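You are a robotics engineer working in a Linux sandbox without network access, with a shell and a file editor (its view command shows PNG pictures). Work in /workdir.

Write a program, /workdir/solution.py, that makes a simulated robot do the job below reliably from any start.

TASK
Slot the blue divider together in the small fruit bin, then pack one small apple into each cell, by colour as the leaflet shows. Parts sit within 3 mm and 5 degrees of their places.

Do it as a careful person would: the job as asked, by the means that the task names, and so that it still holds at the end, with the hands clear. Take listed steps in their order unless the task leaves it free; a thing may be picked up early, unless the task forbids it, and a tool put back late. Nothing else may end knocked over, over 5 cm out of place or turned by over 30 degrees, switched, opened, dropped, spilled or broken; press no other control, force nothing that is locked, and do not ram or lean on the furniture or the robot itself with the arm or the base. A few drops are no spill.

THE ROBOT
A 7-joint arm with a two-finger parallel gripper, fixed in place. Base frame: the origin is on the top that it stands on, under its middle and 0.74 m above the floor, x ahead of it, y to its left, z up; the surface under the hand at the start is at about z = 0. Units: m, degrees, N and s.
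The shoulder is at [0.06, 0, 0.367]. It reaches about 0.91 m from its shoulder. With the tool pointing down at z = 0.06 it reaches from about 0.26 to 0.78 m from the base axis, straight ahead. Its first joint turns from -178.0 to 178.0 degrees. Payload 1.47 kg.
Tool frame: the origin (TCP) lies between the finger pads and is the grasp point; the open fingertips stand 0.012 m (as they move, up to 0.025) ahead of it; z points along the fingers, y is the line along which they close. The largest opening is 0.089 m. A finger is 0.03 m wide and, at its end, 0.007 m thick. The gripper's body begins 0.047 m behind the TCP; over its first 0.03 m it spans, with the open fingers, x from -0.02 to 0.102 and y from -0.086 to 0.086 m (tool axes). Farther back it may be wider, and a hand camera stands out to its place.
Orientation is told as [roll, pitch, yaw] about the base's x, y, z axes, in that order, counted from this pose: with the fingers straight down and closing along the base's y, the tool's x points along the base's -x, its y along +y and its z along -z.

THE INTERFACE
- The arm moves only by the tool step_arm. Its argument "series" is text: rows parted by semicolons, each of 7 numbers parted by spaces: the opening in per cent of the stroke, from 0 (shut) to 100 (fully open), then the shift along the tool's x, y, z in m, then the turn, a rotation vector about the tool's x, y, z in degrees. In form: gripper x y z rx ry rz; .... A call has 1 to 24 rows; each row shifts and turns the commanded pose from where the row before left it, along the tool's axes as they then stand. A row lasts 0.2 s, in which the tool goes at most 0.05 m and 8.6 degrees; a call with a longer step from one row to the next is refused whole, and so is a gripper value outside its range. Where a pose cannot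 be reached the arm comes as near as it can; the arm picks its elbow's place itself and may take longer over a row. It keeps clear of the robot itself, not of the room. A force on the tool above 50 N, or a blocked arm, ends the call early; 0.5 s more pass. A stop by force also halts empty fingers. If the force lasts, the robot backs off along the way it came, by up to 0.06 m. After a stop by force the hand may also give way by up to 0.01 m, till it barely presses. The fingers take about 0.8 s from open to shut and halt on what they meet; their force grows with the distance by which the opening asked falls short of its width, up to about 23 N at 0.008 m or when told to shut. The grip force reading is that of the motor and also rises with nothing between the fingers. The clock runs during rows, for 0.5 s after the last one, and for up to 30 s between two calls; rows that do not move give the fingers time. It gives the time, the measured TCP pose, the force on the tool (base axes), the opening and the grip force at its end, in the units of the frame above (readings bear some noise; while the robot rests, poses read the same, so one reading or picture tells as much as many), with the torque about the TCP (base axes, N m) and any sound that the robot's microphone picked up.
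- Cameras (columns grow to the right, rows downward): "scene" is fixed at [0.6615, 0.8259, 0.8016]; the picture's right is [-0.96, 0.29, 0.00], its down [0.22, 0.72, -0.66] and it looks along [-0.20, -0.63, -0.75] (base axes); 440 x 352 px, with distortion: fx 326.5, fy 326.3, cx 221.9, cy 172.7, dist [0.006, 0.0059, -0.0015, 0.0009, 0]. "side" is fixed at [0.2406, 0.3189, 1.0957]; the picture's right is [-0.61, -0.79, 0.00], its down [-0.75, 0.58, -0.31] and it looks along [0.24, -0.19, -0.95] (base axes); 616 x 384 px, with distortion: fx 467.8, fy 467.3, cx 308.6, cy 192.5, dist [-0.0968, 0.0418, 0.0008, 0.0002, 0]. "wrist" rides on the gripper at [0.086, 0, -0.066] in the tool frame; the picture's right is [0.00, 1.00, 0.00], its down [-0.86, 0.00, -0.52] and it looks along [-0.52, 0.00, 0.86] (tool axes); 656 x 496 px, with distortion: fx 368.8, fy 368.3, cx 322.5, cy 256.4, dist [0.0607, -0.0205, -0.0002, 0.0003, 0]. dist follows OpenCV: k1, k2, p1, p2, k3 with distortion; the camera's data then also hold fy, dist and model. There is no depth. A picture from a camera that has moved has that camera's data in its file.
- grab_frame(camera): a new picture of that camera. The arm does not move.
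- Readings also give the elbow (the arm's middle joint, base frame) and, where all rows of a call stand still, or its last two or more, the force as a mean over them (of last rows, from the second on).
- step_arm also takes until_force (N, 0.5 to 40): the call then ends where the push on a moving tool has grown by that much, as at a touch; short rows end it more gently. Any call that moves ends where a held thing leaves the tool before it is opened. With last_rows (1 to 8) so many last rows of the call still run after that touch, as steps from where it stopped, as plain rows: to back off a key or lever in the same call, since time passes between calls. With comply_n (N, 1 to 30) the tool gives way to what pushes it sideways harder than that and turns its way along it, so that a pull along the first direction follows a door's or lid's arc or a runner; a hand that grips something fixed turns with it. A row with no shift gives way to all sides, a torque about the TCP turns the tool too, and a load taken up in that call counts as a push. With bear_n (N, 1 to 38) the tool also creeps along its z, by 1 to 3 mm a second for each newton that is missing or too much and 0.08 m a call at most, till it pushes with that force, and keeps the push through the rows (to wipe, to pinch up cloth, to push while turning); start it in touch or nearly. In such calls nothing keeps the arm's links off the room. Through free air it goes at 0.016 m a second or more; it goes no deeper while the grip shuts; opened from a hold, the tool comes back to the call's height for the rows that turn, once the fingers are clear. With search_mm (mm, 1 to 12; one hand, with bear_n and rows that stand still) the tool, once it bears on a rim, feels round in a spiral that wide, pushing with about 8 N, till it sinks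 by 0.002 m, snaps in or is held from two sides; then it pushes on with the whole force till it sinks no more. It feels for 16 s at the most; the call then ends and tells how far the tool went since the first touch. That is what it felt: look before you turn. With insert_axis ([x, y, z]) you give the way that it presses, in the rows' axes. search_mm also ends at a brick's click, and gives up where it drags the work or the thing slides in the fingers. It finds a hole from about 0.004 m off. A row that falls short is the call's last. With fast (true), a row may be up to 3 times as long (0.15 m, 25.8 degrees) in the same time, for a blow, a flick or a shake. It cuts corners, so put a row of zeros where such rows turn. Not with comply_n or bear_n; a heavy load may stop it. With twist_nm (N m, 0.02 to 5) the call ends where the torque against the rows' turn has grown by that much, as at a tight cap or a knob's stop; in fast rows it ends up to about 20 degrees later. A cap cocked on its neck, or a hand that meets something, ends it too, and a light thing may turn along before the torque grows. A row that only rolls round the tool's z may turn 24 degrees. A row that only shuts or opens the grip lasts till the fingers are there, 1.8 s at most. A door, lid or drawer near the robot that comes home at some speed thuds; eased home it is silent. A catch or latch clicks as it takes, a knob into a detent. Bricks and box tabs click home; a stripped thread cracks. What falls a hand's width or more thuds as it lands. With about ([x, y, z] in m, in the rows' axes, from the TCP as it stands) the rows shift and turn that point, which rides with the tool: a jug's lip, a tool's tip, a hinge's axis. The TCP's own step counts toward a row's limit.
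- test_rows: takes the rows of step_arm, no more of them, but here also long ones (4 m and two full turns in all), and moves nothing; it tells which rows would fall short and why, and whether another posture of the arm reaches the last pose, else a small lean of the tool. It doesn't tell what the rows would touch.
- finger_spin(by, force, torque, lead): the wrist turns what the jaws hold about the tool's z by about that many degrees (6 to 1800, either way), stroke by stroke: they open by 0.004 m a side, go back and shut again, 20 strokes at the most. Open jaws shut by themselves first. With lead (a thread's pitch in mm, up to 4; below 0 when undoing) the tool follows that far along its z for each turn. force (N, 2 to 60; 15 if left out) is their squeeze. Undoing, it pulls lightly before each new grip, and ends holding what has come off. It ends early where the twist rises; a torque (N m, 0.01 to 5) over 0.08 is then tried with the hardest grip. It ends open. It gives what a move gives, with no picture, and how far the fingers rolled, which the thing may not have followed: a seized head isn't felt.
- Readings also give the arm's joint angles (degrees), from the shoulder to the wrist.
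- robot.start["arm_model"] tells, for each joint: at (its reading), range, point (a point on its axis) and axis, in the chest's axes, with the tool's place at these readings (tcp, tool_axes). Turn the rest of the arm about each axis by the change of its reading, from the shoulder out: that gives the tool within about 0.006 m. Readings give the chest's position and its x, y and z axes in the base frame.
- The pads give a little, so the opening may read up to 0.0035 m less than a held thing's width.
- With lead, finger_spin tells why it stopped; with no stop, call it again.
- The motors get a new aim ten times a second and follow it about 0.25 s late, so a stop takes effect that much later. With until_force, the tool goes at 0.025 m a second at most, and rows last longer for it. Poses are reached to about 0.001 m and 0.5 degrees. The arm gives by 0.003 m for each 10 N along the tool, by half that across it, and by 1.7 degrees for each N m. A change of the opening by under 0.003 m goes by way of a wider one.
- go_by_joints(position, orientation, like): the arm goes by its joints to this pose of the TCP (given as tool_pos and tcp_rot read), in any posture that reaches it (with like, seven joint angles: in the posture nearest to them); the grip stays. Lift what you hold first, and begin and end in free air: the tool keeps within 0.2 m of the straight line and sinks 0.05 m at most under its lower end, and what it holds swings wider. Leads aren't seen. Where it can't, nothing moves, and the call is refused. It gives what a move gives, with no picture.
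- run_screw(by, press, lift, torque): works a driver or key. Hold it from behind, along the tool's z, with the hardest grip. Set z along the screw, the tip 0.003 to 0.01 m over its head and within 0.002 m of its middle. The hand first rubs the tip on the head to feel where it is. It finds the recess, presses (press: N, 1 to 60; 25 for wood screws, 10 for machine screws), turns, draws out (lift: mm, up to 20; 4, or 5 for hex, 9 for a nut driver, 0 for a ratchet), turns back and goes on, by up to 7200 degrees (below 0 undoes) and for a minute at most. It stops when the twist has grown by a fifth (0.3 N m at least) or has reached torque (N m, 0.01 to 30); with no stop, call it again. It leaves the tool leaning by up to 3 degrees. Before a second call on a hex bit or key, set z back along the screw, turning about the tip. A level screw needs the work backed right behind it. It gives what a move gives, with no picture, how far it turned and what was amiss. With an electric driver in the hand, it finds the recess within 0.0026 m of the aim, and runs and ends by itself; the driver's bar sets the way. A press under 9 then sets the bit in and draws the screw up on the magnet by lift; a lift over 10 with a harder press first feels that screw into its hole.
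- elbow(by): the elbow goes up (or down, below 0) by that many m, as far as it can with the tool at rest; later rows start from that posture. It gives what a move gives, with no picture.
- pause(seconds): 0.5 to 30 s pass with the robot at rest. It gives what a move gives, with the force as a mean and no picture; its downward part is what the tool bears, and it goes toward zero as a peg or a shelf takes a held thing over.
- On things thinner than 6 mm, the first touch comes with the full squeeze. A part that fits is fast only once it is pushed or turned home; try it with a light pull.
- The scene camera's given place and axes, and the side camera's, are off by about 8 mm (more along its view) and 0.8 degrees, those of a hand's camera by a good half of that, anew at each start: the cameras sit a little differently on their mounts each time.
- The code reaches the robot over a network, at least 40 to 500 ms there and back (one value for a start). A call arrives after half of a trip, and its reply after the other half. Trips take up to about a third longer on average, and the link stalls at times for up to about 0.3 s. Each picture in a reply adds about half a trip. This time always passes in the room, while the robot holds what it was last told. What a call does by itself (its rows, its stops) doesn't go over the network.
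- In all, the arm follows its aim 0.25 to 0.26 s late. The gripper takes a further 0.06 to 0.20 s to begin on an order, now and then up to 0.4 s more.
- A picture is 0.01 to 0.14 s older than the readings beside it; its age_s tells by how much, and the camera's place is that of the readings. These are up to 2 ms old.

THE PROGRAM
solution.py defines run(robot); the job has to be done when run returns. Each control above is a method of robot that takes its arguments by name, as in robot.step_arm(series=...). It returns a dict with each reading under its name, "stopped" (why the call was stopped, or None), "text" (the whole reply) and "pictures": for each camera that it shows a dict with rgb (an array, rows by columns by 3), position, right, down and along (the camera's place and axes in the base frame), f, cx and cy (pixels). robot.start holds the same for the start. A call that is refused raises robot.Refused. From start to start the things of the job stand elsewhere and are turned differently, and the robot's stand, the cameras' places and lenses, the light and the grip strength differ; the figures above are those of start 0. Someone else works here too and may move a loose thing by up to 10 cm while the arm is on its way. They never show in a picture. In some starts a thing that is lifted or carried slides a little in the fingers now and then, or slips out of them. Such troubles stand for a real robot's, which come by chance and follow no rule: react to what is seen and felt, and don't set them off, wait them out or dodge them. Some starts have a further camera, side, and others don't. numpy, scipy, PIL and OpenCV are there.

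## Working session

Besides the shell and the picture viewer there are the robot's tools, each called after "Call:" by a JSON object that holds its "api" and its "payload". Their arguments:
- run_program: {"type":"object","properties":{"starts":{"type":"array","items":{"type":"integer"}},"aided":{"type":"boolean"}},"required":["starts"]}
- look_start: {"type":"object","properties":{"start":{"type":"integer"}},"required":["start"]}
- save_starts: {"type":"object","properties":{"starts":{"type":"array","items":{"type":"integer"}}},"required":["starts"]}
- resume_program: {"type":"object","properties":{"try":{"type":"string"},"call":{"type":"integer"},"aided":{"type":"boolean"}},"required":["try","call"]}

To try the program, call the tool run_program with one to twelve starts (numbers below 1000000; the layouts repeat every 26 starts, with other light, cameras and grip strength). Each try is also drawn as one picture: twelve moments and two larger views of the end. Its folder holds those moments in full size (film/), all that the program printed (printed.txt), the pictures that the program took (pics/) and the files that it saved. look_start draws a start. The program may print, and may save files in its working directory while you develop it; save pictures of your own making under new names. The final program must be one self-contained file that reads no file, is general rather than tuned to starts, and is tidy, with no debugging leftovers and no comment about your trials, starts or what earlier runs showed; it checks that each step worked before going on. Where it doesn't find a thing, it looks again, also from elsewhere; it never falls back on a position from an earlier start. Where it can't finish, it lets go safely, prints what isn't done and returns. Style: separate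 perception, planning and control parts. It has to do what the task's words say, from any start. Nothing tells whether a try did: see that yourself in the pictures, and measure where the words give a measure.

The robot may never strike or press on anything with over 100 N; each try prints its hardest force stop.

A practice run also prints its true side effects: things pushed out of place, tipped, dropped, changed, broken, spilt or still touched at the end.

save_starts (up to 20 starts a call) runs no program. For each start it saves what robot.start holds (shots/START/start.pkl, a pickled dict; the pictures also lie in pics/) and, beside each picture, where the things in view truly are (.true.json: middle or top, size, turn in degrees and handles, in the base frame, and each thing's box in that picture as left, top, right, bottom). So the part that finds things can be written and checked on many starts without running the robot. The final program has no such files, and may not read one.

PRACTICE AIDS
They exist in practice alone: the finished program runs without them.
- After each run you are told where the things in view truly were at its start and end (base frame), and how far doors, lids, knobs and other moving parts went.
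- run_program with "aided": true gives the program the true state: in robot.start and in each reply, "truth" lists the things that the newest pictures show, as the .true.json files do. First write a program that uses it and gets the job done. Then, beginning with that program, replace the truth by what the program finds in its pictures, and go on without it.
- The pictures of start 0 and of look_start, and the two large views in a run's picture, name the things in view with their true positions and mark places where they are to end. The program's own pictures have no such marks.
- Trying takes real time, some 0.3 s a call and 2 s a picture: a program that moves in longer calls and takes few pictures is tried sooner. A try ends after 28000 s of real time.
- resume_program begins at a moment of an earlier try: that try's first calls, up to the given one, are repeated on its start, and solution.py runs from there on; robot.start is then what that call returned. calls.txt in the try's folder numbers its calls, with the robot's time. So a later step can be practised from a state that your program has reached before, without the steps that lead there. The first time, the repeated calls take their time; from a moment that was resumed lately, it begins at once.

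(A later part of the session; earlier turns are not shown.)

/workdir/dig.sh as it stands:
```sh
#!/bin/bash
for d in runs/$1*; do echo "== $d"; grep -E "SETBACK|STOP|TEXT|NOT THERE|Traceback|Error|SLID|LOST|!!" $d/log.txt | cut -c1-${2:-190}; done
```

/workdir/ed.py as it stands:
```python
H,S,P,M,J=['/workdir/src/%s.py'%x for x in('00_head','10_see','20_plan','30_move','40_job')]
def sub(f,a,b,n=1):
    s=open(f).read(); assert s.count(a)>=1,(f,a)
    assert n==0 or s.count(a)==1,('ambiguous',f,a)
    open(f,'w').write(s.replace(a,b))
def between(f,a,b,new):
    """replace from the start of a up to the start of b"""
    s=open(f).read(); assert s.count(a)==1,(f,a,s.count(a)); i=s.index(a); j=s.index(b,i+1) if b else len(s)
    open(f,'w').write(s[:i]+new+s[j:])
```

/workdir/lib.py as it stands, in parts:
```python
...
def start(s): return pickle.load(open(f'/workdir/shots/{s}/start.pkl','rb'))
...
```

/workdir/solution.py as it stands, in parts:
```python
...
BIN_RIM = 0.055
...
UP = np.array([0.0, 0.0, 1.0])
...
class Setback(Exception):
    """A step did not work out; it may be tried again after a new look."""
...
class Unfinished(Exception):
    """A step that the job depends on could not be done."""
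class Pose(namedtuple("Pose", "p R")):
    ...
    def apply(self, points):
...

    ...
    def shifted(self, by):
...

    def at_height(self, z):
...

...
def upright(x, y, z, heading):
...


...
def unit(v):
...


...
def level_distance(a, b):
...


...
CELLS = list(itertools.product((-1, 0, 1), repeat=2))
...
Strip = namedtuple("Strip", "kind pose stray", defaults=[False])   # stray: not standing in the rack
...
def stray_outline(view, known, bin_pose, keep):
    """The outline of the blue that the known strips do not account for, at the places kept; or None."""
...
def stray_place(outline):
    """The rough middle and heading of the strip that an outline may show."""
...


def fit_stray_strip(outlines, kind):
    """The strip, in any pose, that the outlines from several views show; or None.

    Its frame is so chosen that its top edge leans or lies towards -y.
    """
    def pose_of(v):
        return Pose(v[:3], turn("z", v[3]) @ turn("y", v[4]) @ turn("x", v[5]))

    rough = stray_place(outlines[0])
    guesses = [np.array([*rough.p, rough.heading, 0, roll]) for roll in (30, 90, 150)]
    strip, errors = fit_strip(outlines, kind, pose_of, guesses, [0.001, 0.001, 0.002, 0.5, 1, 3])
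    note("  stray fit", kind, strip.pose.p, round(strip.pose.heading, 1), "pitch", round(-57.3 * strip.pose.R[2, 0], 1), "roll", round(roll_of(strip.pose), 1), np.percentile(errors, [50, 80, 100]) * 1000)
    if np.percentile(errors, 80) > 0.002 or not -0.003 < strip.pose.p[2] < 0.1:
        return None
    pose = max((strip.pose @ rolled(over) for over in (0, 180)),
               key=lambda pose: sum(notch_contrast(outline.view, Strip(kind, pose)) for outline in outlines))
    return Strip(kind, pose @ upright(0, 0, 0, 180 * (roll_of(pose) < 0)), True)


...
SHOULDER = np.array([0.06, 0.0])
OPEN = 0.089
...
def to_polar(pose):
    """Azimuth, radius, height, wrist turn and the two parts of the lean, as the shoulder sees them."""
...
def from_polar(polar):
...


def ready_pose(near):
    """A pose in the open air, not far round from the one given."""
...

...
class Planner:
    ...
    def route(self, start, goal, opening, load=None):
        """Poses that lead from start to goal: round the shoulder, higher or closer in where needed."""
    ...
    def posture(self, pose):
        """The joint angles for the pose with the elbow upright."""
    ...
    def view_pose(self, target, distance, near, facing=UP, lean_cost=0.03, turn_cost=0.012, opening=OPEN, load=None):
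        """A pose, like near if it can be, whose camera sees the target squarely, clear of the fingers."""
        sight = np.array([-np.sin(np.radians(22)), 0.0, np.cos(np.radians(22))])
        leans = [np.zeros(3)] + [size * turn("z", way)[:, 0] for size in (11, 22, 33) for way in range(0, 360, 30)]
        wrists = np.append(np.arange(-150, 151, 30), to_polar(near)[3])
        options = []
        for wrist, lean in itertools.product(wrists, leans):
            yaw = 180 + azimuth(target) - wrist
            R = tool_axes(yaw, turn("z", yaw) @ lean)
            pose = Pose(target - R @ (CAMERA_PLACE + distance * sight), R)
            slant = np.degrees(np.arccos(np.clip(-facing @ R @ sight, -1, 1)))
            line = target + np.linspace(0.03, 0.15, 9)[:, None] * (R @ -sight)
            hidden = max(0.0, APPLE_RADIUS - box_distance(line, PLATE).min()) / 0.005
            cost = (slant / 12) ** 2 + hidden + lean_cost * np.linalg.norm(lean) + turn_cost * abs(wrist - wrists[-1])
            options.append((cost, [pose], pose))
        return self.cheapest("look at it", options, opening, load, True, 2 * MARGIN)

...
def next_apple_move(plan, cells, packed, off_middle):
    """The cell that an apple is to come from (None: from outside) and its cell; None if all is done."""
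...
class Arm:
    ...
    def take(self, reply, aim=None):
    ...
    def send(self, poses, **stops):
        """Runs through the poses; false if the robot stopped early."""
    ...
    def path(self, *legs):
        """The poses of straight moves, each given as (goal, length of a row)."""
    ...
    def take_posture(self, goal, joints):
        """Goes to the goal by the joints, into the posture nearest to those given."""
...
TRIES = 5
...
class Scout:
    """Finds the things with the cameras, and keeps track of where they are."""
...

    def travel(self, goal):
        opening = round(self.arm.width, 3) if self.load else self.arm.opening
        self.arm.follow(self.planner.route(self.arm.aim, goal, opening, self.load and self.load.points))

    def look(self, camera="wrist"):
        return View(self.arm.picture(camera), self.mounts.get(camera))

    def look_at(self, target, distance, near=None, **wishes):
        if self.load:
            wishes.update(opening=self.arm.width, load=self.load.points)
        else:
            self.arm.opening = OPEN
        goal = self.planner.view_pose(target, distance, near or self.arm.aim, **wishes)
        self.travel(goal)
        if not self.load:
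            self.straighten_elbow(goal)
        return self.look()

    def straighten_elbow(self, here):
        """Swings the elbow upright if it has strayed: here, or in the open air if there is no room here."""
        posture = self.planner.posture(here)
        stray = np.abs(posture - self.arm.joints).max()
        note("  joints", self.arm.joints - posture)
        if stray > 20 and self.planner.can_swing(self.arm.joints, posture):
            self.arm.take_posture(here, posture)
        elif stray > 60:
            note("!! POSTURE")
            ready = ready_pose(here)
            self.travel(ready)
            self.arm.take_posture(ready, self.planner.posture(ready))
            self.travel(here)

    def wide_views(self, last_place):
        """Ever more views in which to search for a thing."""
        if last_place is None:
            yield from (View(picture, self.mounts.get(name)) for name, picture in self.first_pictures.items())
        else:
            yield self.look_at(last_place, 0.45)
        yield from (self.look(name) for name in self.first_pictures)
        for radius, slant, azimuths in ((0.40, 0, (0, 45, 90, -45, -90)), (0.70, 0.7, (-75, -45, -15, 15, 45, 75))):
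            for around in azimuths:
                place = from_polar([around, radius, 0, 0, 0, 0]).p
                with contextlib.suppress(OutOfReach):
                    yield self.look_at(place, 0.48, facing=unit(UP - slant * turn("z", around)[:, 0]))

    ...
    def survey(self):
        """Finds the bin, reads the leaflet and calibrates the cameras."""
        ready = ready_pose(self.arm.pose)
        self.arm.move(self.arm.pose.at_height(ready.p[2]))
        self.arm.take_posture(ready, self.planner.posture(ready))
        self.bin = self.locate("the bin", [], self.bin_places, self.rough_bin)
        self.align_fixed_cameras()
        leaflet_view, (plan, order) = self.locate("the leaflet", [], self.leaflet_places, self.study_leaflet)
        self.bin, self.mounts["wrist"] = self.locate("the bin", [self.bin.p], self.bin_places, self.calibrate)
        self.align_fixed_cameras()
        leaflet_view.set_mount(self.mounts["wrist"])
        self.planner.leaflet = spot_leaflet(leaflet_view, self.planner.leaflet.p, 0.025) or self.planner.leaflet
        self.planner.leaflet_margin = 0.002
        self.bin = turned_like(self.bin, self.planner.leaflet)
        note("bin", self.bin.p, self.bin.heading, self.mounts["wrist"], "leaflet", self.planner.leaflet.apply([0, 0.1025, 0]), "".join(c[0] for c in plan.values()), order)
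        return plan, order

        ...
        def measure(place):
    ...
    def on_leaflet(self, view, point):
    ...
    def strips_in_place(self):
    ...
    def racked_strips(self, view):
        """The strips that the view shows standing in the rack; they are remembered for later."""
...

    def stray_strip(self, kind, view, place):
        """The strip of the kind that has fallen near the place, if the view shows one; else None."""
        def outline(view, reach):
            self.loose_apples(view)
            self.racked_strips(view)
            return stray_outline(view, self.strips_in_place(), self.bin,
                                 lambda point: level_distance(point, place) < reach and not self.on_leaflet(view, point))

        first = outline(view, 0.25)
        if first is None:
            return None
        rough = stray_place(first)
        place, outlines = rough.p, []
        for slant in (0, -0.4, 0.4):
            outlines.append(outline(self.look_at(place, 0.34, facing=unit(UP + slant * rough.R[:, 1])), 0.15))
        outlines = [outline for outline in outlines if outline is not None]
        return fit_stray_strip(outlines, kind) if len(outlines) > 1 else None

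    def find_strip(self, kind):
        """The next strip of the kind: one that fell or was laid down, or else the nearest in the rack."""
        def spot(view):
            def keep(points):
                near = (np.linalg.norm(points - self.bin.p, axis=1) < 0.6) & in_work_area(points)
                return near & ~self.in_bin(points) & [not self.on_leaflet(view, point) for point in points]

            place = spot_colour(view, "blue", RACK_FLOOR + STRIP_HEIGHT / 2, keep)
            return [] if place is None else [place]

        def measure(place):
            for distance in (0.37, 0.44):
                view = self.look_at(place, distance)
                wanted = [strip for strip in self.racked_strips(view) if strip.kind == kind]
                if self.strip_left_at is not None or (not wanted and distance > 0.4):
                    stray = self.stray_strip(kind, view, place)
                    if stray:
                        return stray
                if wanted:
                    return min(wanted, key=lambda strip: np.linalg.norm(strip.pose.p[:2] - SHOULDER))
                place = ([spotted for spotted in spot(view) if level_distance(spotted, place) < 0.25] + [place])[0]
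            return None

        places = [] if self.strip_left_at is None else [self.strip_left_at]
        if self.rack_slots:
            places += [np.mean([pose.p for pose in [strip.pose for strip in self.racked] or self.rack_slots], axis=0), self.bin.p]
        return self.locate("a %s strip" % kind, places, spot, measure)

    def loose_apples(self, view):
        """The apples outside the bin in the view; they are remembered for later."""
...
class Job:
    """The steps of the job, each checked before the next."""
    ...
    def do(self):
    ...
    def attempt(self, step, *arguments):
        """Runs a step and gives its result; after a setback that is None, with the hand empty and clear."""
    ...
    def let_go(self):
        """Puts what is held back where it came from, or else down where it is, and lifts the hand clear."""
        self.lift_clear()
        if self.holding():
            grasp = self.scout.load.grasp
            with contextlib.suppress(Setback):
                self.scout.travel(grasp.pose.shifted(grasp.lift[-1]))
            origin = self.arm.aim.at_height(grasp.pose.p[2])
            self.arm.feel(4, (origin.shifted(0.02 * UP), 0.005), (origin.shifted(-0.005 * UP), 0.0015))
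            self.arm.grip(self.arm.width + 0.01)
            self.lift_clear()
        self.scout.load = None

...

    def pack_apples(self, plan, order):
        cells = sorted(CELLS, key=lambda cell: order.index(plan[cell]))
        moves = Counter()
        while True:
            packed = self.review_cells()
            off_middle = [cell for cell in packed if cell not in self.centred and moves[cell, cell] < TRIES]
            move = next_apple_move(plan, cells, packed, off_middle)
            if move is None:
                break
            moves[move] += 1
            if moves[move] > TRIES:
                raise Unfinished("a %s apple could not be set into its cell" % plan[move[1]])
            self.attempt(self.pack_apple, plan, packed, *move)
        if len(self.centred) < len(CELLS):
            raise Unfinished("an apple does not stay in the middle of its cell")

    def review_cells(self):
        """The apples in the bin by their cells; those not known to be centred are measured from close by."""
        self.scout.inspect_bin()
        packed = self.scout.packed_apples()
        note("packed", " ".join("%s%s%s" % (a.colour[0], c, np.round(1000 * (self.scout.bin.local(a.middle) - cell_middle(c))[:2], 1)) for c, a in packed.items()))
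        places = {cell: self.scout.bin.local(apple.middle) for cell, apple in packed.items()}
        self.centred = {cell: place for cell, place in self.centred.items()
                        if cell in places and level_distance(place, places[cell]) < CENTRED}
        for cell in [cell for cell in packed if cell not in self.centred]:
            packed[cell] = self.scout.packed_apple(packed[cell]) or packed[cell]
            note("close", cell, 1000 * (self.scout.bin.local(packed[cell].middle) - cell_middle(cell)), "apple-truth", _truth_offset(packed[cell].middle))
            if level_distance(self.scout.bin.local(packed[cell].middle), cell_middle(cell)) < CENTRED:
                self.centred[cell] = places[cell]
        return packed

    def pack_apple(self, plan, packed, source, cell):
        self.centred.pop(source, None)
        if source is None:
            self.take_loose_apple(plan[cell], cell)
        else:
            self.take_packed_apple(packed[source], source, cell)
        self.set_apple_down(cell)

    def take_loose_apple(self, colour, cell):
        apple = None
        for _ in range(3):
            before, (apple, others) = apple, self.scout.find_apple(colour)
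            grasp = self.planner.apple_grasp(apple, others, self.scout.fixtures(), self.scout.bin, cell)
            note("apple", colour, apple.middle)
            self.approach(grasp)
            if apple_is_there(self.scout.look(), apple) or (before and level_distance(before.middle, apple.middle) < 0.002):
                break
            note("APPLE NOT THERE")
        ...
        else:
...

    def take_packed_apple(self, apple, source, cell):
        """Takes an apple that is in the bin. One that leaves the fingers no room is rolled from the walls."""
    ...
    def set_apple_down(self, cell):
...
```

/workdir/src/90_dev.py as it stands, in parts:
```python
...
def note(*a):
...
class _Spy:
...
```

```bash
cd /workdir && grep -c "" runs/*/log.txt | wc -l; grep -E "NOT THERE|no longer|left the tool" runs/*/log.txt | cut -c1-170 | tail -30; python3 - <<'E'
import glob,re,numpy as np
for f in sorted(glob.glob('runs/*/log.txt')):
    for l in open(f):
        m=re.search(r'bin moved \[([^\]]*)\] (\S+)',l)
        if m:
            v=np.array(m.group(1).split(),float)
            if np.linalg.norm(v)>4: print(f,l.strip()[:100])
E
python3 -c "import pyflakes" ; python3 -c "import pycodestyle"
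```

```text
57
runs/020_start52005/log.txt:[77 128s]   STOP stopped in row 14: the held thing left the tool; the commanded pose is now the measured one
runs/020_start52005/log.txt:[77 128s] SETBACK the arm stopped: stopped in row 14: the held thing left the tool; the commanded pose is now the measured one
runs/020_start52010/log.txt:[34 54s] STRIP NOT THERE
runs/020_start52020/log.txt:[69 117s]   STOP stopped in row 12: the held thing left the tool; the commanded pose is now the measured one
runs/020_start52020/log.txt:[69 117s] SETBACK the arm stopped: stopped in row 12: the held thing left the tool; the commanded pose is now the measured one
runs/020_start52023/log.txt:[85 141s]   STOP stopped in row 14: the held thing left the tool; the commanded pose is now the measured one
runs/020_start52023/log.txt:[85 141s] SETBACK the arm stopped: stopped in row 14: the held thing left the tool; the commanded pose is now the measured one
runs/021_start52050/log.txt:[78 150s]   STOP stopped in row 1: the held thing left the tool; the commanded pose is now the measured one
runs/022_start52063/log.txt:[34 64s] SETBACK the strip is no longer in its place
runs/027_start52057/log.txt:[485 846s] BIN NOT THERE
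runs/027_start52074/log.txt:[356 636s] APPLE NOT THERETraceback (most recent call last):
  File "<string>", line 1, in <module>
    import pyflakes
ModuleNotFoundError: No module named 'pyflakes'
Traceback (most recent call last):
  File "<string>", line 1, in <module>
    import pycodestyle
ModuleNotFoundError: No module named 'pycodestyle'
```

```bash
cd /workdir && cat > dev/moved.py <<'E'

# ---- dev harness: shift what the program believes, as if the thing had been moved since the last look ----
_n = Counter()
_rng = []


def _shift():
    a, d = _rng[0].uniform(0, 2 * np.pi), _rng[0].uniform(0.02, 0.1)
    return np.array([d * np.cos(a), d * np.sin(a), 0])


_fs, _fa, _pu = Scout.find_strip, Scout.find_apple, Job.pick_up


def _find_strip(self, kind):
    s = _fs(self, kind); _n["strip"] += 1
    if _n["strip"] in (1, 4):
        by = _shift(); note("!! SHIFT strip", by, s.pose.R.T @ by)
        s = Strip(s.kind, s.pose.shifted(by), s.stray)
        self.racked = [Strip(r.kind, r.pose.shifted(by)) for r in self.racked]
        self.rack_slots = [r.shifted(by) for r in self.rack_slots]
    return s


def _find_apple(self, colour):
    a, others = _fa(self, colour); _n["apple"] += 1
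    if _n["apple"] in (1, 6):
        by = _shift(); note("!! SHIFT apples", by)
        mv = lambda a: a._replace(middle=a.middle + by)
        a, others = mv(a), [mv(o) for o in others]
        self.sightings = [mv(o) for o in self.sightings]
    return a, others


def _pick(self, thing, *a):
    _pu(self, thing, *a); _n["pick"] += 1
    if _n["pick"] in (2, 7):
        by = _shift(); note("!! SHIFT bin", by)
        self.scout.bin = self.scout.bin.shifted(by) @ upright(0, 0, 0, _rng[0].uniform(-10, 10))


Scout.find_strip, Scout.find_apple, Job.pick_up = _find_strip, _find_apple, _pick
_run2 = run


def run(robot):
    _rng.append(np.random.default_rng(int(abs(robot.start["pictures"]["scene"]["position"][0]) * 1e6)))
    _run2(robot)
E
(cat src/[0-8]*.py src/90_dev.py dev/moved.py) > solution.py; python3 -m py_compile solution.py
```

```text
(no output)
```

Call:
{"api": "run_program", "payload": {"starts": [52080,52081,52086,52090], "aided": true}}

```text
start 52080: the program ran to its end; ended at 1304 s after 774 calls; force stops 0; side effects: none; picture: runs/032_start52080/film.png
truly, at the start (base frame, m): small fruit bin middle [0.325, -0.169, 0.028], turned 95.0 degrees; long divider strip middle [0.312, 0.222, 0.03], turned 31.0 degrees; short divider strip middle [0.339, 0.175, 0.03], turned 31.0 degrees; long divider strip middle [0.367, 0.129, 0.03], turned 31.0 degrees; short divider strip middle [0.394, 0.082, 0.03], turned 31.0 degrees; small apple middle [0.223, -0.392, 0.03], turned 84.0 degrees; small apple middle [0.216, -0.472, 0.029], turned 151.0 degrees; small apple middle [0.208, -0.55, 0.029], turned -142.0 degrees; small apple middle [0.303, -0.399, 0.029], turned -75.0 degrees; small apple middle [0.294, -0.479,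 0.03], turned -8.0 degrees; small apple middle [0.285, -0.559, 0.029], turned 59.0 degrees; small apple middle [0.529, -0.434, 0.026], turned -27.0 degrees; small apple middle [0.375, -0.488, 0.029], turned -167.0 degrees; small apple middle [0.366, -0.567, 0.03], turned -100.0 degrees; apple tray middle [0.295, -0.479, 0.007], turned -96.0 degrees
truly, at the end (base frame, m): small fruit bin middle [0.325, -0.173, 0.028], turned 95.0 degrees; long divider strip middle [0.308, 0.229, 0.03], turned 30.0 degrees; short divider strip middle [0.287, -0.191, 0.025], turned -85.0 degrees; long divider strip middle [0.356, 0.129, 0.03], turned 30.0 degrees; short divider strip middle [0.39, 0.089, 0.03], turned 30.0 degrees; small apple middle [0.223, -0.392, 0.03], turned 84.0 degrees; small apple middle [0.216, -0.472, 0.029], turned 151.0 degrees; small apple middle [0.208, -0.55, 0.029], turned -142.0 degrees; small apple middle [0.303, -0.399, 0.029], turned -75.0 degrees; small apple middle [0.294, -0.479, 0.03], turned -8.0 degrees; small apple middle [0.285, -0.559, 0.029], turned 59.0 degrees; small apple middle [0.529, -0.434, 0.026], turned -27.0 degrees; small apple middle [0.375, -0.488, 0.029], turned -167.0 degrees; small apple middle [0.366, -0.567, 0.03], turned -100.0 degrees; strip rack middle [0.35, 0.157, 0.012], turned -60.0 degrees; packing leaflet middle [0.61, -0.123, 0.133], turned -90.0 degrees
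Stopped, because a long strip could not be set into its grooves. Not done: the divider, packing the apples.

start 52081: the program ran to its end; ended at 955 s after 591 calls; force stops 0; side effects: none; picture: runs/032_start52081/film.png
truly, at the start (base frame, m): small fruit bin middle [0.383, -0.275, 0.028], turned 179.0 degrees; long divider strip middle [0.757, -0.124, 0.03], turned -68.0 degrees; short divider strip middle [0.707, -0.144, 0.03], turned -68.0 degrees; long divider strip middle [0.657, -0.164, 0.03], turned -68.0 degrees; short divider strip middle [0.607, -0.185, 0.03], turned -68.0 degrees; small apple middle [0.112, -0.209, 0.03], turned 6.0 degrees; small apple middle [0.032, -0.219, 0.029], turned 73.0 degrees; small apple middle [-0.047, -0.228, 0.029], turned 140.0 degrees; small apple middle [0.121, -0.288, 0.029], turned -153.0 degrees; small apple middle [0.042, -0.297, 0.03], turned -86.0 degrees; small apple middle [-0.039, -0.306, 0.029], turned -19.0 degrees; small apple middle [0.129, -0.368, 0.03], turned 48.0 degrees; small apple middle [0.05, -0.378, 0.029], turned 115.0 degrees; small apple middle [-0.029, -0.386, 0.03], turned -178.0 degrees; apple tray middle [0.041, -0.297, 0.007], turned -174.0 degrees; packing leaflet middle [0.331, -0.564, 0.133], turned -179.0 degrees
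truly, at the end (base frame, m): small fruit bin middle [0.384, -0.275, 0.028], turned 179.0 degrees; long divider strip middle [0.383, -0.313, 0.025], turned -1.0 degrees; short divider strip middle [0.341, -0.274, 0.025], turned -91.0 degrees; long divider strip middle [0.385, -0.235, 0.025], turned -1.0 degrees; short divider strip middle [0.429, -0.276, 0.025], turned -91.0 degrees; small apple middle [0.383, -0.353, 0.031], turned 45.0 degrees; small apple middle [0.296, -0.196, 0.03], turned 107.0 degrees; small apple middle [0.294, -0.352, 0.03], turned -26.0 degrees; small apple middle [0.384, -0.275, 0.03], turned -148.0 degrees; small apple middle [0.473, -0.275, 0.031], turned -82.0 degrees; small apple middle [0.474, -0.199, 0.03], turned 71.0 degrees; small apple middle [0.386, -0.197, 0.031], turned 79.0 degrees; small apple middle [0.472, -0.355, 0.03], turned 113.0 degrees; small apple middle [0.296, -0.272, 0.031], turned -143.0 degrees; packing leaflet middle [0.331, -0.564, 0.133], turned -179.0 degrees; apple tray middle [0.041, -0.297, 0.007], turned -174.0 degrees
The divider is in and the apples are packed.

start 52086: the program ran to its end; ended at 1071 s after 571 calls; force stops 0; side effects: none; picture: runs/032_start52086/film.png
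truly, at the start (base frame, m): small fruit bin middle [0.382, -0.284, 0.028], turned 179.0 degrees; long divider strip middle [0.766, -0.273, 0.03], turned -72.0 degrees; short divider strip middle [0.714, -0.29, 0.03], turned -72.0 degrees; long divider strip middle [0.663, -0.307, 0.03], turned -72.0 degrees; short divider strip middle [0.612, -0.323, 0.03], turned -72.0 degrees; small apple middle [0.089, -0.186, 0.03], turned 16.0 degrees; small apple middle [0.012, -0.209, 0.029], turned 83.0 degrees; small apple middle [-0.064, -0.23, 0.029], turned 150.0 degrees; small apple middle [0.112, -0.263, 0.029], turned -143.0 degrees; small apple middle [0.034, -0.284, 0.03], turned -76.0 degrees; small apple middle [-0.044, -0.306, 0.029], turned -9.0 degrees; small apple middle [0.132, -0.34, 0.03], turned 58.0 degrees; small apple middle [0.056, -0.363, 0.029], turned 125.0 degrees; small apple middle [-0.02, -0.384, 0.03], turned -168.0 degrees; strip rack middle [0.689, -0.298, 0.012], turned -162.0 degrees
truly, at the end (base frame, m): small fruit bin middle [0.383, -0.286, 0.028], turned 179.0 degrees; long divider strip middle [0.382, -0.325, 0.025], turned -1.0 degrees; short divider strip middle [0.34, -0.285, 0.025], turned -91.0 degrees; long divider strip middle [0.384, -0.247, 0.025], turned -1.0 degrees; short divider strip middle [0.427, -0.287, 0.025], turned 89.0 degrees; small apple middle [0.385, -0.208, 0.031], turned 40.0 degrees; small apple middle [0.469, -0.368, 0.03], turned 97.0 degrees; small apple middle [0.294, -0.363, 0.03], turned -141.0 degrees; small apple middle [0.385, -0.287, 0.03], turned -110.0 degrees; small apple middle [0.382, -0.365, 0.031], turned 34.0 degrees; small apple middle [0.297, -0.206, 0.03], turned 119.0 degrees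; small apple middle [0.473, -0.289, 0.031], turned -134.0 degrees; small apple middle [0.474, -0.211, 0.03], turned 113.0 degrees; small apple middle [0.297, -0.284, 0.031], turned -125.0 degrees; packing leaflet middle [0.268, -0.567, 0.133], turned -179.0 degrees; apple tray middle [0.034, -0.285, 0.007], turned -164.0 degrees
The divider is in and the apples are packed.

start 52090: the program ran to its end; ended at 896 s after 516 calls; force stops 0; side effects: none; picture: runs/032_start52090/film.png
truly, at the start (base frame, m): small fruit bin middle [0.289, -0.248, 0.028], turned -103.0 degrees; long divider strip middle [0.355, 0.175, 0.03], turned -7.0 degrees; short divider strip middle [0.348, 0.122, 0.03], turned -7.0 degrees; long divider strip middle [0.341, 0.068, 0.03], turned -7.0 degrees; short divider strip middle [0.335, 0.014, 0.03], turned -7.0 degrees; small apple middle [0.229, -0.525, 0.03], turned 101.0 degrees; small apple middle [0.245, -0.604, 0.029], turned 168.0 degrees; small apple middle [0.26, -0.682, 0.029], turned -125.0 degrees; small apple middle [0.308, -0.51, 0.029], turned -58.0 degrees; small apple middle [0.322, -0.588, 0.03], turned 9.0 degrees; small apple middle [0.337, -0.668, 0.029], turned 76.0 degrees; small apple middle [0.387, -0.496, 0.03], turned 143.0 degrees; small apple middle [0.403, -0.574, 0.029], turned -150.0 degrees; small apple middle [0.417, -0.652, 0.03], turned -83.0 degrees; packing leaflet middle [0.595, -0.186, 0.133], turned -85.0 degrees; strip rack middle [0.345, 0.095, 0.012], turned -97.0 degrees
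truly, at the end (base frame, m): small fruit bin middle [0.289, -0.248, 0.028], turned -103.0 degrees; long divider strip middle [0.327, -0.257, 0.025], turned -103.0 degrees; short divider strip middle [0.279, -0.291, 0.025], turned -13.0 degrees; long divider strip middle [0.251, -0.24, 0.025], turned -103.0 degrees; short divider strip middle [0.299, -0.206, 0.025], turned -13.0 degrees; small apple middle [0.213, -0.232, 0.031], turned 97.0 degrees; small apple middle [0.386, -0.181, 0.03], turned 164.0 degrees; small apple middle [0.347, -0.353, 0.03], turned -93.0 degrees; small apple middle [0.308, -0.51, 0.029], turned -58.0 degrees; small apple middle [0.365, -0.266, 0.031], turned 44.0 degrees; small apple middle [0.192, -0.317, 0.03], turned 78.0 degrees; small apple middle [0.309, -0.163, 0.031], turned 85.0 degrees; small apple middle [0.229, -0.14, 0.03], turned -93.0 degrees; small apple middle [0.269, -0.335, 0.031], turned -71.0 degrees; packing leaflet middle [0.595, -0.186, 0.133], turned -85.0 degrees; strip rack middle [0.345, 0.094, 0.012], turned -98.0 degrees
Stopped, because the arm stopped: stopped in row 6: the arm was blocked (arm near the robot's body); the commanded pose is now the measured one. Not done: packing the apples.
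```

```bash
cd /workdir && ./dig.sh 032 150
```

```text
== runs/032_start52080
[27 39s] !! SHIFT strip [-0.0389 -0.019   0.    ] [-0.0432  0.0034  0.    ]
[109 181s] SETBACK the strip did not enter its grooves
[135 226s] !! SHIFT bin [-0.0119  0.0429  0.    ]
[137 230s] BIN NOT THERE
[255 413s] SETBACK the strip did not enter its grooves
[276 450s] !! SHIFT strip [0.0474 0.0103 0.    ] [ 0.0461 -0.0151 -0.0002]
[281 459s] SETBACK the strip is no longer in its place
[344 563s] SETBACK the strip did not enter its grooves
[426 703s] SETBACK the strip did not enter its grooves
[513 853s] SETBACK the strip did not enter its grooves
[521 873s] !! POSTURE
[546 913s] !! SHIFT bin [ 0.0344 -0.0869  0.    ]
[548 918s] BIN NOT THERE
[602 1006s] SETBACK the strip did not enter its grooves
[688 1152s] SETBACK the strip did not enter its grooves
[766 1286s] SETBACK the strip did not enter its grooves
[773 1303s] Traceback (most recent call last):
== runs/032_start52081
[50 73s] !! SHIFT strip [0.007  0.0215 0.    ] [ 0.0172 -0.0146  0.0002]
[54 79s] SETBACK the strip is no longer in its place
[107 167s] !! SHIFT bin [ 0.0268 -0.0633  0.    ]
[109 171s] BIN NOT THERE
[137 218s] !! SHIFT strip [ 0.0347 -0.0112  0.    ] [-0.0234 -0.028  -0.0002]
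[140 222s] SETBACK the strip is no longer in its place
[222 359s] !! SHIFT apples [-0.0741  0.0285  0.    ]
[226 364s] APPLE NOT THERE
[292 464s] !! SHIFT bin [0.0394 0.0188 0.    ]
[294 468s] BIN NOT THERE
[439 705s] !! POSTURE
[443 719s] !! SHIFT apples [-0.0346  0.0534  0.    ]
[446 723s] APPLE NOT THERE
[532 860s] !! POSTURE
== runs/032_start52086
[28 51s] !! SHIFT strip [-0.0427 -0.0213  0.    ] [-0.0072  0.0472 -0.0004]
[32 58s] SETBACK the strip is no longer in its place
[83 154s] !! SHIFT bin [0.0619 0.005  0.    ]
[85 158s] BIN NOT THERE
[115 218s] !! SHIFT strip [-0.0055 -0.0273  0.    ] [-0.0243  0.0136  0.0001]
[119 224s] SETBACK the strip is no longer in its place
[201 387s] !! SHIFT apples [0.0235 0.0407 0.    ]
[205 393s] APPLE NOT THERE
[276 524s] !! SHIFT bin [-0.0283 -0.075   0.    ]
[278 529s] BIN NOT THERE
[350 662s] !! SHIFT apples [-0.0119 -0.0515  0.    ]
[354 668s] APPLE NOT THERE
[511 959s] !! POSTURE
== runs/032_start52090
[31 49s] !! SHIFT strip [0.0209 0.0142 0.    ] [0.0189 0.0168 0.0005]
[35 58s] SETBACK the strip is no longer in its place
[86 155s] !! SHIFT bin [-0.016  0.03   0.   ]
[88 159s] BIN NOT THERE
[122 220s] !! SHIFT strip [-0.0337  0.0011  0.    ] [0.0336 0.0033 0.    ]
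[126 226s] SETBACK the strip is no longer in its place
[142 254s]   STOP stopped in row 1: the held thing left the tool; the commanded pose is now the measured one
[142 254s] SETBACK the arm stopped: stopped in row 1: the held thing left the tool; the commanded pose is now the measured one
[225 404s] !! SHIFT apples [0.0271 0.0041 0.    ]
[230 412s] APPLE NOT THERE
[268 477s] !! SHIFT bin [-0.0816 -0.0469  0.    ]
[270 479s] BIN NOT THERE
[368 655s] !! SHIFT apples [0.0159 0.0466 0.    ]
[371 660s] APPLE NOT THERE
[511 894s]   STOP stopped in row 6: the arm was blocked (arm near the robot's body); the commanded pose is now the measured one
[511 894s] Traceback (most recent call last):
```

```bash
cd /workdir && tail -42 runs/032_start52090/log.txt | cut -c1-200; grep -v "  thread" runs/032_start52080/log.txt | head -50 | cut -c1-260
```

```text
[483 848s]   joints [-74.1089 -11.506   81.5398  10.0068  60.2141 -11.4194 -49.6729]
[485 851s] close (0, 1) [-0.6133  0.8067 -0.    ] apple-truth [ 1.0108  0.284  -0.7351]
[486 854s]   joints [-26.609    5.0277  31.033   -4.1942 -38.0999  10.9269  23.4835]
[489 858s]   joints [ 0.9906  0.1377 -1.0726 -0.112   2.1718 -0.1319 -1.3517]
[490 858s] apple yellow [ 0.4161 -0.6527  0.0293]
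[494 864s]   there? [-0.3366  0.7036  0.    ]
[496 868s] gripped apple 0.0526 [ 0.3195  0.     14.511 ] polar [-61.3856   0.7411   0.0431  -1.3856   0.2418  -9.9971]
[497 868s]   truth in hand [ 0.0003 -0.0001  0.0138] tilt 0
[499 872s]   truth in hand [-0.0003 -0.0003  0.0141] tilt 0
[501 876s]   truth in hand [-0.0003 -0.001   0.0138] tilt 0
[506 886s] set down (1, 0) [-0.4473 -0.5522 -0.3835 -0.137  -0.0002  0.2098] 0.0526 widest 0.06161651430408694 wrist -10.120835152183076
[508 888s] settled [ 0.6082  0.3105  0.0057 -0.0502  0.0002 -0.2826]
[511 894s]   STOP stopped in row 6: the arm was blocked (arm near the robot's body); the commanded pose is now the measured one
[511 894s] Traceback (most recent call last):
  File "solution.py", line 2133, in run
    job.do()
    ~~~~~~^^
  File "solution.py", line 1810, in do
    self.pack_apples(plan, order)
    ~~~~~~~~~~~~~~~~^^^^^^^^^^^^^
  File "solution.py", line 2044, in pack_apples
    packed = self.review_cells()
  File "solution.py", line 2058, in review_cells
    self.scout.inspect_bin()
    ~~~~~~~~~~~~~~~~~~~~~~^^
  File "solution.py", line 1655, in inspect_bin
    self.bin, self.bin_view = self.locate("the bin", [self.bin.p], self.bin_places, measure)
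                              ~~~~~~~~~~~^^^^^^^^^^^^^^^^^^^^^^^^^^^^^^^^^^^^^^^^^^^^^^^^^^^
  File "solution.py", line 1579, in locate
    found = measure(place)
  File "solution.py", line 1647, in measure
    view = self.look_at(place * [1, 1, 0] + BIN_RIM * UP, 0.31)
  File "solution.py", line 1541, in look_at
    self.travel(goal)
    ~~~~~~~~~~~^^^^^^
  File "solution.py", line 1530, in travel
    self.arm.follow(self.planner.route(self.arm.aim, goal, opening, self.load and self.load.points))
    ~~~~~~~~~~~~~~~^^^^^^^^^^^^^^^^^^^^^^^^^^^^^^^^^^^^^^^^^^^^^^^^^^^^^^^^^^^^^^^^^^^^^^^^^^^^^^^^^
  File "solution.py", line 1450, in follow
    raise Setback("the arm stopped: %s" % self.stopped)
<run_path>.Setback: the arm stopped: stopped in row 6: the arm was blocked (arm near the robot's body); the commanded pose is now the measured one

[3 6s]   joints [-44.7621  -9.2838  39.135    1.4329  18.6071  -3.8443 -17.5348]
[6 11s]   joints [ 4.8174 -0.6084 -6.4102  0.1029 -9.4073  0.1543  6.0311]
[8 14s]   joints [-1.2307  0.1128  1.2484 -0.0305  0.2917 -0.1962 -0.4772]
[10 16s]   joints [-5.2952  0.0275  5.1058  1.0436  2.9993 -2.265  -2.8248]
[12 18s]   joints [-0.6353 -0.6195  0.549  -0.3866  0.2332  0.8597 -0.5218]
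[14 20s]   joints [ 11.0632  -1.0846 -11.5      0.1638  -5.0014   0.6248   4.0617]
[17 27s]   joints [ 40.8337  -3.8892 -44.4008  -0.932  -20.9017   2.0251  15.0316]
[20 31s]   joints [ 14.2301   0.0738 -14.0496  -0.2779  -0.2414   0.0601   0.1187]
[22 33s]   joints [ 15.9856  -2.2856 -14.3077   0.7501  -9.3172  -2.4572  10.2251]
[23 33s] bin [ 0.324  -0.1692 -0.    ] -85.34883354992711 [-0.003   0.0025  0.0002 -0.3814  0.0855  0.2239] leaflet [ 0.6082 -0.1234  0.    ] ryrygyryr ['red', 'yellow', 'green']
[24 35s]   joints [ 15.9492  -0.6097 -15.5412   0.1078  -3.2591  -0.8313   2.7437]
[25 35s] bin moved [-0.1072 -0.0476  0.    ] -0.01
[26 39s]   joints [-12.9383   0.4623  12.625   -0.647    1.7589   0.6059  -1.2841]
[27 39s] strips [('long', array([0.3111, 0.2214, 0.03  ]), 30.5, 0), ('short', array([0.3933, 0.0816, 0.03  ]), 30.5, 0), ('long', array([0.3663, 0.128 , 0.03  ]), 30.5, 0), ('short', array([0.3382, 0.1755, 0.0299]), 30.6, 2)]
[27 39s] !! SHIFT strip [-0.0389 -0.019   0.    ] [-0.0432  0.0034  0.    ]
[33 51s] gripped strip 0.0028 [-0.1861  0.     20.9486] polar [22.2076  0.2887  0.0507 -8.3103  0.      0.    ]
[72 119s] THREADING an end of the strip stands beside its groove
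[75 125s] bin moved [0.3715 0.1949 0.    ] 0.02
[87 144s] THREADING an end of the strip stands beside its groove
[90 150s] bin moved [-0.2725 -0.0372  0.    ] -0.03
[106 176s] THREADING an end of the strip stands beside its groove
[109 181s] bin moved [ 0.0494 -0.3057  0.    ] 0.01
[109 181s] SETBACK the strip did not enter its grooves
[117 201s]   joints [  7.6117  -1.1603  -8.6476   0.1447 -10.38    -0.735    7.6798]
[118 201s] bin moved [-0.3218  0.1946  0.    ] 0.02
[119 203s]   joints [ 10.2546  -1.8105  -9.3165   0.8502 -10.8851  -2.2326   9.4501]
[120 203s] strips []
[120 203s] strips []
[121 206s]   joints [ 2.0536  0.0204 -2.2054  0.5703 -2.3189 -1.0462  1.4051]
[122 206s] strips [('long', array([0.3626, 0.1325, 0.0296]), -149.5, 10), ('short', array([0.3927, 0.0841, 0.03  ]), -149.6, 0)]
[123 208s]   joints [ 19.6066  -2.4327 -19.3763   0.6994  -9.1684  -4.3311   7.7276]
[124 208s] strips [('short', array([0.392 , 0.0848, 0.0299]), -149.6, -1)]
[125 211s]   joints [-8.2201  0.1209  7.7015 -0.7033  4.6957  0.3863 -3.9623]
[126 211s] strips [('short', array([0.3923, 0.084 , 0.03  ]), -149.5, 0), ('long', array([0.3086, 0.2265, 0.0299]), -149.5, -3), ('long', array([0.3625, 0.1321, 0.0296]), -149.5, 10), ('short', array([0.3365, 0.1788, 0.0295]), -149.5, 12)]
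[126 211s]   stray fit long [0.3229 0.1718 0.0315] -149.6 pitch -0.3 roll -170.0 [0.    0.    0.946]
[132 222s] gripped strip 0.0025 [-0.1266  0.     21.6405] polar [33.1793  0.3142  0.0523  2.7648 -5.0067  0.5702]
[133 222s]   truth in hand [ 0.0159 -0.0001  0.0234] tilt 5
[135 226s]   truth in hand [0.0153 0.0004 0.0234] tilt 5
[135 226s] !! SHIFT bin [-0.0119  0.0429  0.    ]
[137 230s]   truth in hand [ 0.0153 -0.0001  0.0263] tilt 1
[137 230s] BIN NOT THERE
[139 232s]   truth in hand [ 0.0156 -0.0002  0.0256] tilt 10
[141 234s]   truth in hand [0.0153 0.0001 0.0259] tilt 21
[143 236s]   truth in hand [0.0149 0.0003 0.0255] tilt 21
[143 236s] bin moved [44.7675  5.0896  0.    ] -4.31
[145 238s]   truth in hand [0.0156 0.0002 0.0257] tilt 1
[151 248s] on rim [-0.1287 -1.4069 -5.9078 -0.2004  0.2997  0.1453]
[157 256s]   truth in hand [0.016  0.0004 0.0204] tilt 0
[175 288s] inserted [ 0.4675  0.267   0.6922  0.      0.     -0.1552]
[176 288s]   truth in hand [0.0158 0.0002 0.0209] tilt 0
```

```bash
cd /workdir && cat > /tmp/exp.py <<'E'

def run(robot):
    r = _Spy(robot)
    job = Job(r); arm, pl = job.arm, job.planner
    pl.leaflet = upright(0.595, -0.186, 0, -85) @ upright(0, -0.1025, 0, 0)
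    def show(t): note(t, "polar", to_polar(arm.pose), "joints", arm.joints, "stray", (arm.joints - pl.posture(arm.pose)).round(0), arm.stopped)
    show("start")
    goal = pl.view_pose(np.array([0.289, -0.248, BIN_RIM]), 0.31, arm.aim)
    note("goal", to_polar(goal), pl.posture(goal))
    poses = pl.route(arm.aim, goal, OPEN)
    home = arm.aim
    ok = arm.send(poses + poses[-1:]); show("sent")
    rep = r.elbow(by=0.3); arm.take(rep); show("elbow"); note(rep["text"][:600])
    poses = pl.route(arm.aim, goal, OPEN)
    ok = arm.send(poses + poses[-1:]); show("sent")
    rep = r.elbow(by=0.3); arm.take(rep); show("elbow"); note(rep["text"][:100])
    poses = pl.route(arm.aim, home, OPEN)
    ok = arm.send(poses + poses[-1:]); show("home")
    rep = r.elbow(by=0.3); arm.take(rep); show("elbow"); note(rep["text"][:100])
    poses = pl.route(arm.aim, goal, OPEN)
    ok = arm.send(poses + poses[-1:]); show("sent")
E
(cat src/[0-8]*.py src/90_dev.py /tmp/exp.py) > solution.py; grep -h "stray fit" runs/*/log.txt | sed 's/.*\[/[/' | awk '{print $1}' | sort | head -8
```

```text
[
[
[
[
[
[
[
[0.
```

Call:
{"api": "resume_program", "payload": {"try": "032_start52090", "call": 510, "aided": true}}

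```text
start 52090: the program ran to its end; ended at 895 s after 7 calls; force stops 0; side effects: none; picture: runs/033_start52090/film.png
truly, at the start (base frame, m): small fruit bin middle [0.289, -0.248, 0.028], turned -103.0 degrees; long divider strip middle [0.355, 0.175, 0.03], turned -7.0 degrees; short divider strip middle [0.348, 0.122, 0.03], turned -7.0 degrees; long divider strip middle [0.341, 0.068, 0.03], turned -7.0 degrees; short divider strip middle [0.335, 0.014, 0.03], turned -7.0 degrees; small apple middle [0.229, -0.525, 0.03], turned 101.0 degrees; small apple middle [0.245, -0.604, 0.029], turned 168.0 degrees; small apple middle [0.26, -0.682, 0.029], turned -125.0 degrees; small apple middle [0.308, -0.51, 0.029], turned -58.0 degrees; small apple middle [0.322, -0.588, 0.03], turned 9.0 degrees; small apple middle [0.337, -0.668, 0.029], turned 76.0 degrees; small apple middle [0.387, -0.496, 0.03], turned 143.0 degrees; small apple middle [0.403, -0.574, 0.029], turned -150.0 degrees; small apple middle [0.417, -0.652, 0.03], turned -83.0 degrees; packing leaflet middle [0.595, -0.186, 0.133], turned -85.0 degrees; strip rack middle [0.345, 0.095, 0.012], turned -97.0 degrees
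truly, at the end (base frame, m): small fruit bin middle [0.289, -0.248, 0.028], turned -103.0 degrees; long divider strip middle [0.327, -0.257, 0.025], turned -103.0 degrees; short divider strip middle [0.279, -0.291, 0.025], turned -13.0 degrees; long divider strip middle [0.251, -0.24, 0.025], turned -103.0 degrees; short divider strip middle [0.299, -0.206, 0.025], turned -13.0 degrees; small apple middle [0.213, -0.232, 0.031], turned 97.0 degrees; small apple middle [0.386, -0.181, 0.03], turned 164.0 degrees; small apple middle [0.347, -0.352, 0.03], turned -92.0 degrees; small apple middle [0.308, -0.51, 0.029], turned -58.0 degrees; small apple middle [0.366, -0.265, 0.031], turned 42.0 degrees; small apple middle [0.191, -0.318, 0.03], turned 78.0 degrees; small apple middle [0.309, -0.163, 0.031], turned 85.0 degrees; small apple middle [0.23, -0.141, 0.03], turned -93.0 degrees; small apple middle [0.269, -0.335, 0.031], turned -71.0 degrees; packing leaflet middle [0.595, -0.186, 0.133], turned -85.0 degrees; strip rack middle [0.345, 0.094, 0.012], turned -98.0 degrees
```

```bash
cd /workdir && cat runs/033*/log.txt | cut -c1-330; cat runs/033*/printed.txt | tail -5
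```

```text
[0 0s] start polar [-57.9404   0.3919   0.1439 -10.3404   1.8129  -9.936 ] joints [-80.9   3.1  22.5 153.6   2.9  13.6 -13.8] stray [-23.   0.  22.   0.  -4.  -0.   3.] None
[0 0s] goal [-49.2763   0.2836   0.2716 -12.3357   4.7001 -21.4921] [-51.7163 -55.7903  -0.9739 175.3081   7.7617  39.4697 -20.5604]
[1 886s] sent polar [-49.292    0.2853   0.273  -11.9725   4.4708 -21.5412] joints [-79.3 -60.7  30.7 172.1  45.8  51.1 -46.5] stray [-28.  -5.  32.  -3.  38.  12. -27.] None
[2 887s] elbow polar [-49.2899   0.2855   0.2732 -11.9705   4.4492 -21.4435] joints [-79.4 -60.6  30.6 172.   45.6  51.1 -46.5] stray [-28.  -5.  32.  -3.  38.  12. -27.] None
[2 887s] time: 886.8
tool_pos: [0.2462, -0.2164, 0.2732]
tcp_rot: [0.1, 21.9, 142.7]
ft_force: [0.0, 0.0, 0.4]
torque: [-0.01, 0.02, -0.02]
gripper_width: 0.0889
grip_force: 0.0
joint angles: [-79.4, -60.6, 30.6, 172.0, 45.6, 51.1, -46.5]
elbow: [0.0436, 0.2324, 0.5508]
out of reach, approached as far as the arm can: row 1
chest position: [-0.0, 0.0001, 0.3669]
chest axes: [[1.0, 0.0, 0.0], [0.0, 1.0, 0.0], [0.0, 0.0, 1.0]]
[3 888s] sent polar [-49.276    0.2836   0.271  -12.4566   4.631  -21.405 ] joints [-78.9 -61.   30.3 172.6  45.6  51.1 -47. ] stray [-27.  -5.  31.  -3.  38.  12. -26.] None
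[4 889s] elbow polar [-49.276    0.2836   0.271  -12.4566   4.631  -21.405 ] joints [-78.9 -61.   30.3 172.5  45.6  51.1 -46.9] stray [-27.  -5.  31.  -3.  38.  12. -26.] None
[4 889s] time: 889.1
tool_pos: [0.245, -0.2149, 0.271]
tcp_rot: [0.1, 21.9, 143.2]
ft_force: [-0.4, -0.8, 0.1
[5 891s] home polar [-57.857    0.3883   0.1447 -10.5658   1.9493  -9.9106] joints [-118.2    4.2   58.1  154.3   -5.1   13.8   -8.2] stray [-61.   2.  58.   0. -13.  -0.  10.] None
[6 892s] elbow polar [-57.8413   0.3882   0.1447 -10.5501   1.9466  -9.9111] joints [-118.1    4.2   58.1  154.3   -5.    13.7   -8.3] stray [-60.   2.  58.   0. -13.  -0.  10.] None
[6 892s] time: 892.3
tool_pos: [0.2666, -0.3286, 0.1447]
tcp_rot: [-0.1, 10.1, 132.7]
ft_force: [1.2, 0.1, 0.
[7 894s] sent polar [-49.481    0.2869   0.2704 -12.281    4.7008 -21.5943] joints [-83.  -61.5  34.  171.7  49.8  52.8 -49.8] stray [-31.  -7.  35.  -3.  42.  15. -29.] None
```

```bash
cd /workdir && python3 - <<'E'
from ed import *
between(J,'    def travel(self, goal):','    def look(self','''    def travel(self, goal):
        """Moves the tool to the goal through free air. An arm that gets in its own way is set upright first."""
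        opening = round(self.arm.width, 3) if self.load else self.arm.opening
        for _ in range(2):
            poses = self.planner.route(self.arm.aim, goal, opening, self.load and self.load.points)
            if self.arm.send(poses + poses[-1:]):
                return
            if "blocked" not in self.arm.stopped:
                break
            note("!! BLOCKED", self.arm.joints, to_polar(self.arm.pose))
            self.get_ready()
        raise Setback("the arm stopped: %s" % self.arm.stopped)

    def get_ready(self):
        """Takes the arm up into the open air, with its elbow upright."""
        ready = ready_pose(self.arm.pose)
        self.arm.send(self.arm.path((self.arm.pose.at_height(ready.p[2]), 0.04)))
        self.arm.take_posture(ready, self.planner.posture(ready))

''')
sub(J,'''            ready = ready_pose(here)
            self.travel(ready)
            self.arm.take_posture(ready, self.planner.posture(ready))
            self.travel(here)
''','''            self.travel(ready_pose(here))
            self.get_ready()
            self.travel(here)
''')
sub(J,'''        ready = ready_pose(self.arm.pose)
        self.arm.move(self.arm.pose.at_height(ready.p[2]))
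        self.arm.take_posture(ready, self.planner.posture(ready))
        self.bin = self.locate''','''        self.get_ready()
        self.bin = self.locate''')
sub(J,'''        else:
            yield self.look_at(last_place, 0.45)
''','''        else:
            with contextlib.suppress(Setback):
                yield self.look_at(last_place, 0.45)
''')
sub(J,'''                with contextlib.suppress(OutOfReach):
                    yield self.look_at(place, 0.48''','''                with contextlib.suppress(Setback):
                    yield self.look_at(place, 0.48''')
sub(J,'''                found = measure(place)
            except OutOfReach:''','''                found = measure(place)
            except Setback:''')
sub(P,'''            cost = (slant / 12) ** 2 + hidden + lean_cost * np.linalg.norm(lean) + turn_cost * abs(wrist - wrists[-1])
''','''            cramped = max(0.0, 0.27 - np.linalg.norm(pose.apply([0, 0, -0.28])[:2] - SHOULDER)) / 0.03
            cost = ((slant / 12) ** 2 + hidden + cramped
                    + lean_cost * np.linalg.norm(lean) + turn_cost * abs(wrist - wrists[-1]))
''')
between(J,'    def pack_apples(self, plan, order):','    def review_cells','''    def pack_apples(self, plan, order):
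        cells, moves = sorted(CELLS, key=lambda cell: order.index(plan[cell])), Counter()
        if not any(self.attempt(self.pack_next_apple, plan, cells, moves) for _ in range(2 * TRIES * len(CELLS))):
            raise Unfinished("the apples could not all be packed")
        if len(self.centred) < len(CELLS):
            raise Unfinished("an apple does not stay in the middle of its cell")

    def pack_next_apple(self, plan, cells, moves):
        """Looks into the bin and packs or rights one apple; true if there is nothing left to do."""
        packed = self.review_cells()
        off_middle = [cell for cell in packed if cell not in self.centred and moves[cell, cell] < TRIES]
        move = next_apple_move(plan, cells, packed, off_middle)
        if move is None:
            return True
        source, cell = move
        moves[move] += 1
        if moves[move] > TRIES:
            raise Unfinished("a %s apple could not be set into its cell" % plan[cell])
        self.centred.pop(source, None)
        if source is None:
            self.take_loose_apple(plan[cell], cell)
        else:
            self.take_packed_apple(packed[source], source, cell)
        self.set_apple_down(cell)
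        return False

''')
between(J,'    def pack_apple(self, plan','    def take_loose_apple','')
between(J,'    def stray_strip(self, kind','    def find_strip','''    def stray_strip(self, kind, view, place):
        """The strip of the kind that has fallen near the place, if the view shows one; else None."""
        def outline(view, place, reach):
            return stray_outline(view, self.strips_in_place(), self.bin,
                                 lambda point: level_distance(point, place) < reach and not self.on_leaflet(view, point))

        first = outline(view, place, 0.25)
        if first is None:
            return None
        rough = stray_place(first)
        views = [self.look_at(rough.p, 0.34, facing=unit(UP + slant * rough.R[:, 1])) for slant in (0, -0.4, 0.4)]
        for seen in [view] + views:
            self.loose_apples(seen)
            self.racked_strips(seen)
        outlines = list(filter(None, [outline(seen, rough.p, 0.15) for seen in views]))
        return fit_stray_strip(outlines, kind) if len(outlines) > 1 else None

''')
sub(S,'''    rough = stray_place(outlines[0])
    guesses''','''    note("  known", [round(outline.known.mean(), 2) for outline in outlines])
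    if max(outline.known.mean() for outline in outlines) < 0.3:
        return None
    rough = stray_place(outlines[0])
    guesses''')
E
grep -h "stray fit" runs/*/log.txt | sed 's/.*roll//' | sort -t'[' -k2 | head -12
cat > /tmp/exp.py <<'E'

def run(robot):
    r = _Spy(robot)
    job = Job(r); arm, pl = job.arm, job.planner
    pl.leaflet = upright(0.595, -0.186, 0, -85) @ upright(0, -0.1025, 0, 0)
    def show(t): note(t, "polar", to_polar(arm.pose).round(2), "joints", arm.joints, "stray", (arm.joints - pl.posture(arm.pose)).round(0), arm.stopped)
    job.scout.get_ready()
    home = from_polar([-57.94, 0.392, 0.144, -10.3, 1.8, -9.9])
    goal = from_polar([-49.2763, 0.2836, 0.2716, -12.3357, 4.7001, -21.4921])
    note("new goal", to_polar(pl.view_pose(np.array([0.289, -0.248, BIN_RIM]), 0.31, home)))
    for s in (90, -90, 110, -110):
        job.scout.travel(home.shifted(0.05 * UP))
        arm.take_posture(arm.aim, pl.posture(home) + [-s, 0, s, 0, 0, 0, 0]); show("strayed")
        job.scout.travel(home)
        job.scout.travel(goal); show("goal")
        job.scout.get_ready(); show("ready")
E
(cat src/[0-8]*.py src/90_dev.py /tmp/exp.py) > solution.py
```

```text
 88.3 [ 0.2807  0.6047 15.9781]
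 6.7 [ 0.3478 16.7588 44.8958]
 -174.0 [ 0.3675 15.2452 41.291 ]
 -6.1 [ 0.3752 15.1828 41.3064]
 -6.4 [ 0.3793 16.1003 42.8769]
 6.5 [ 0.3957 13.4114 38.1857]
 -20.0 [ 3.6861 18.9296 23.512 ]
 -153.7 [0.     1.0365 1.7896]
 -170.0 [0.    0.    0.946]
 87.5 [0.0804 0.4308 1.4309]
 -179.0 [0.0861 0.2763 4.3849]
 89.4 [0.1284 0.3346 0.8477]
```

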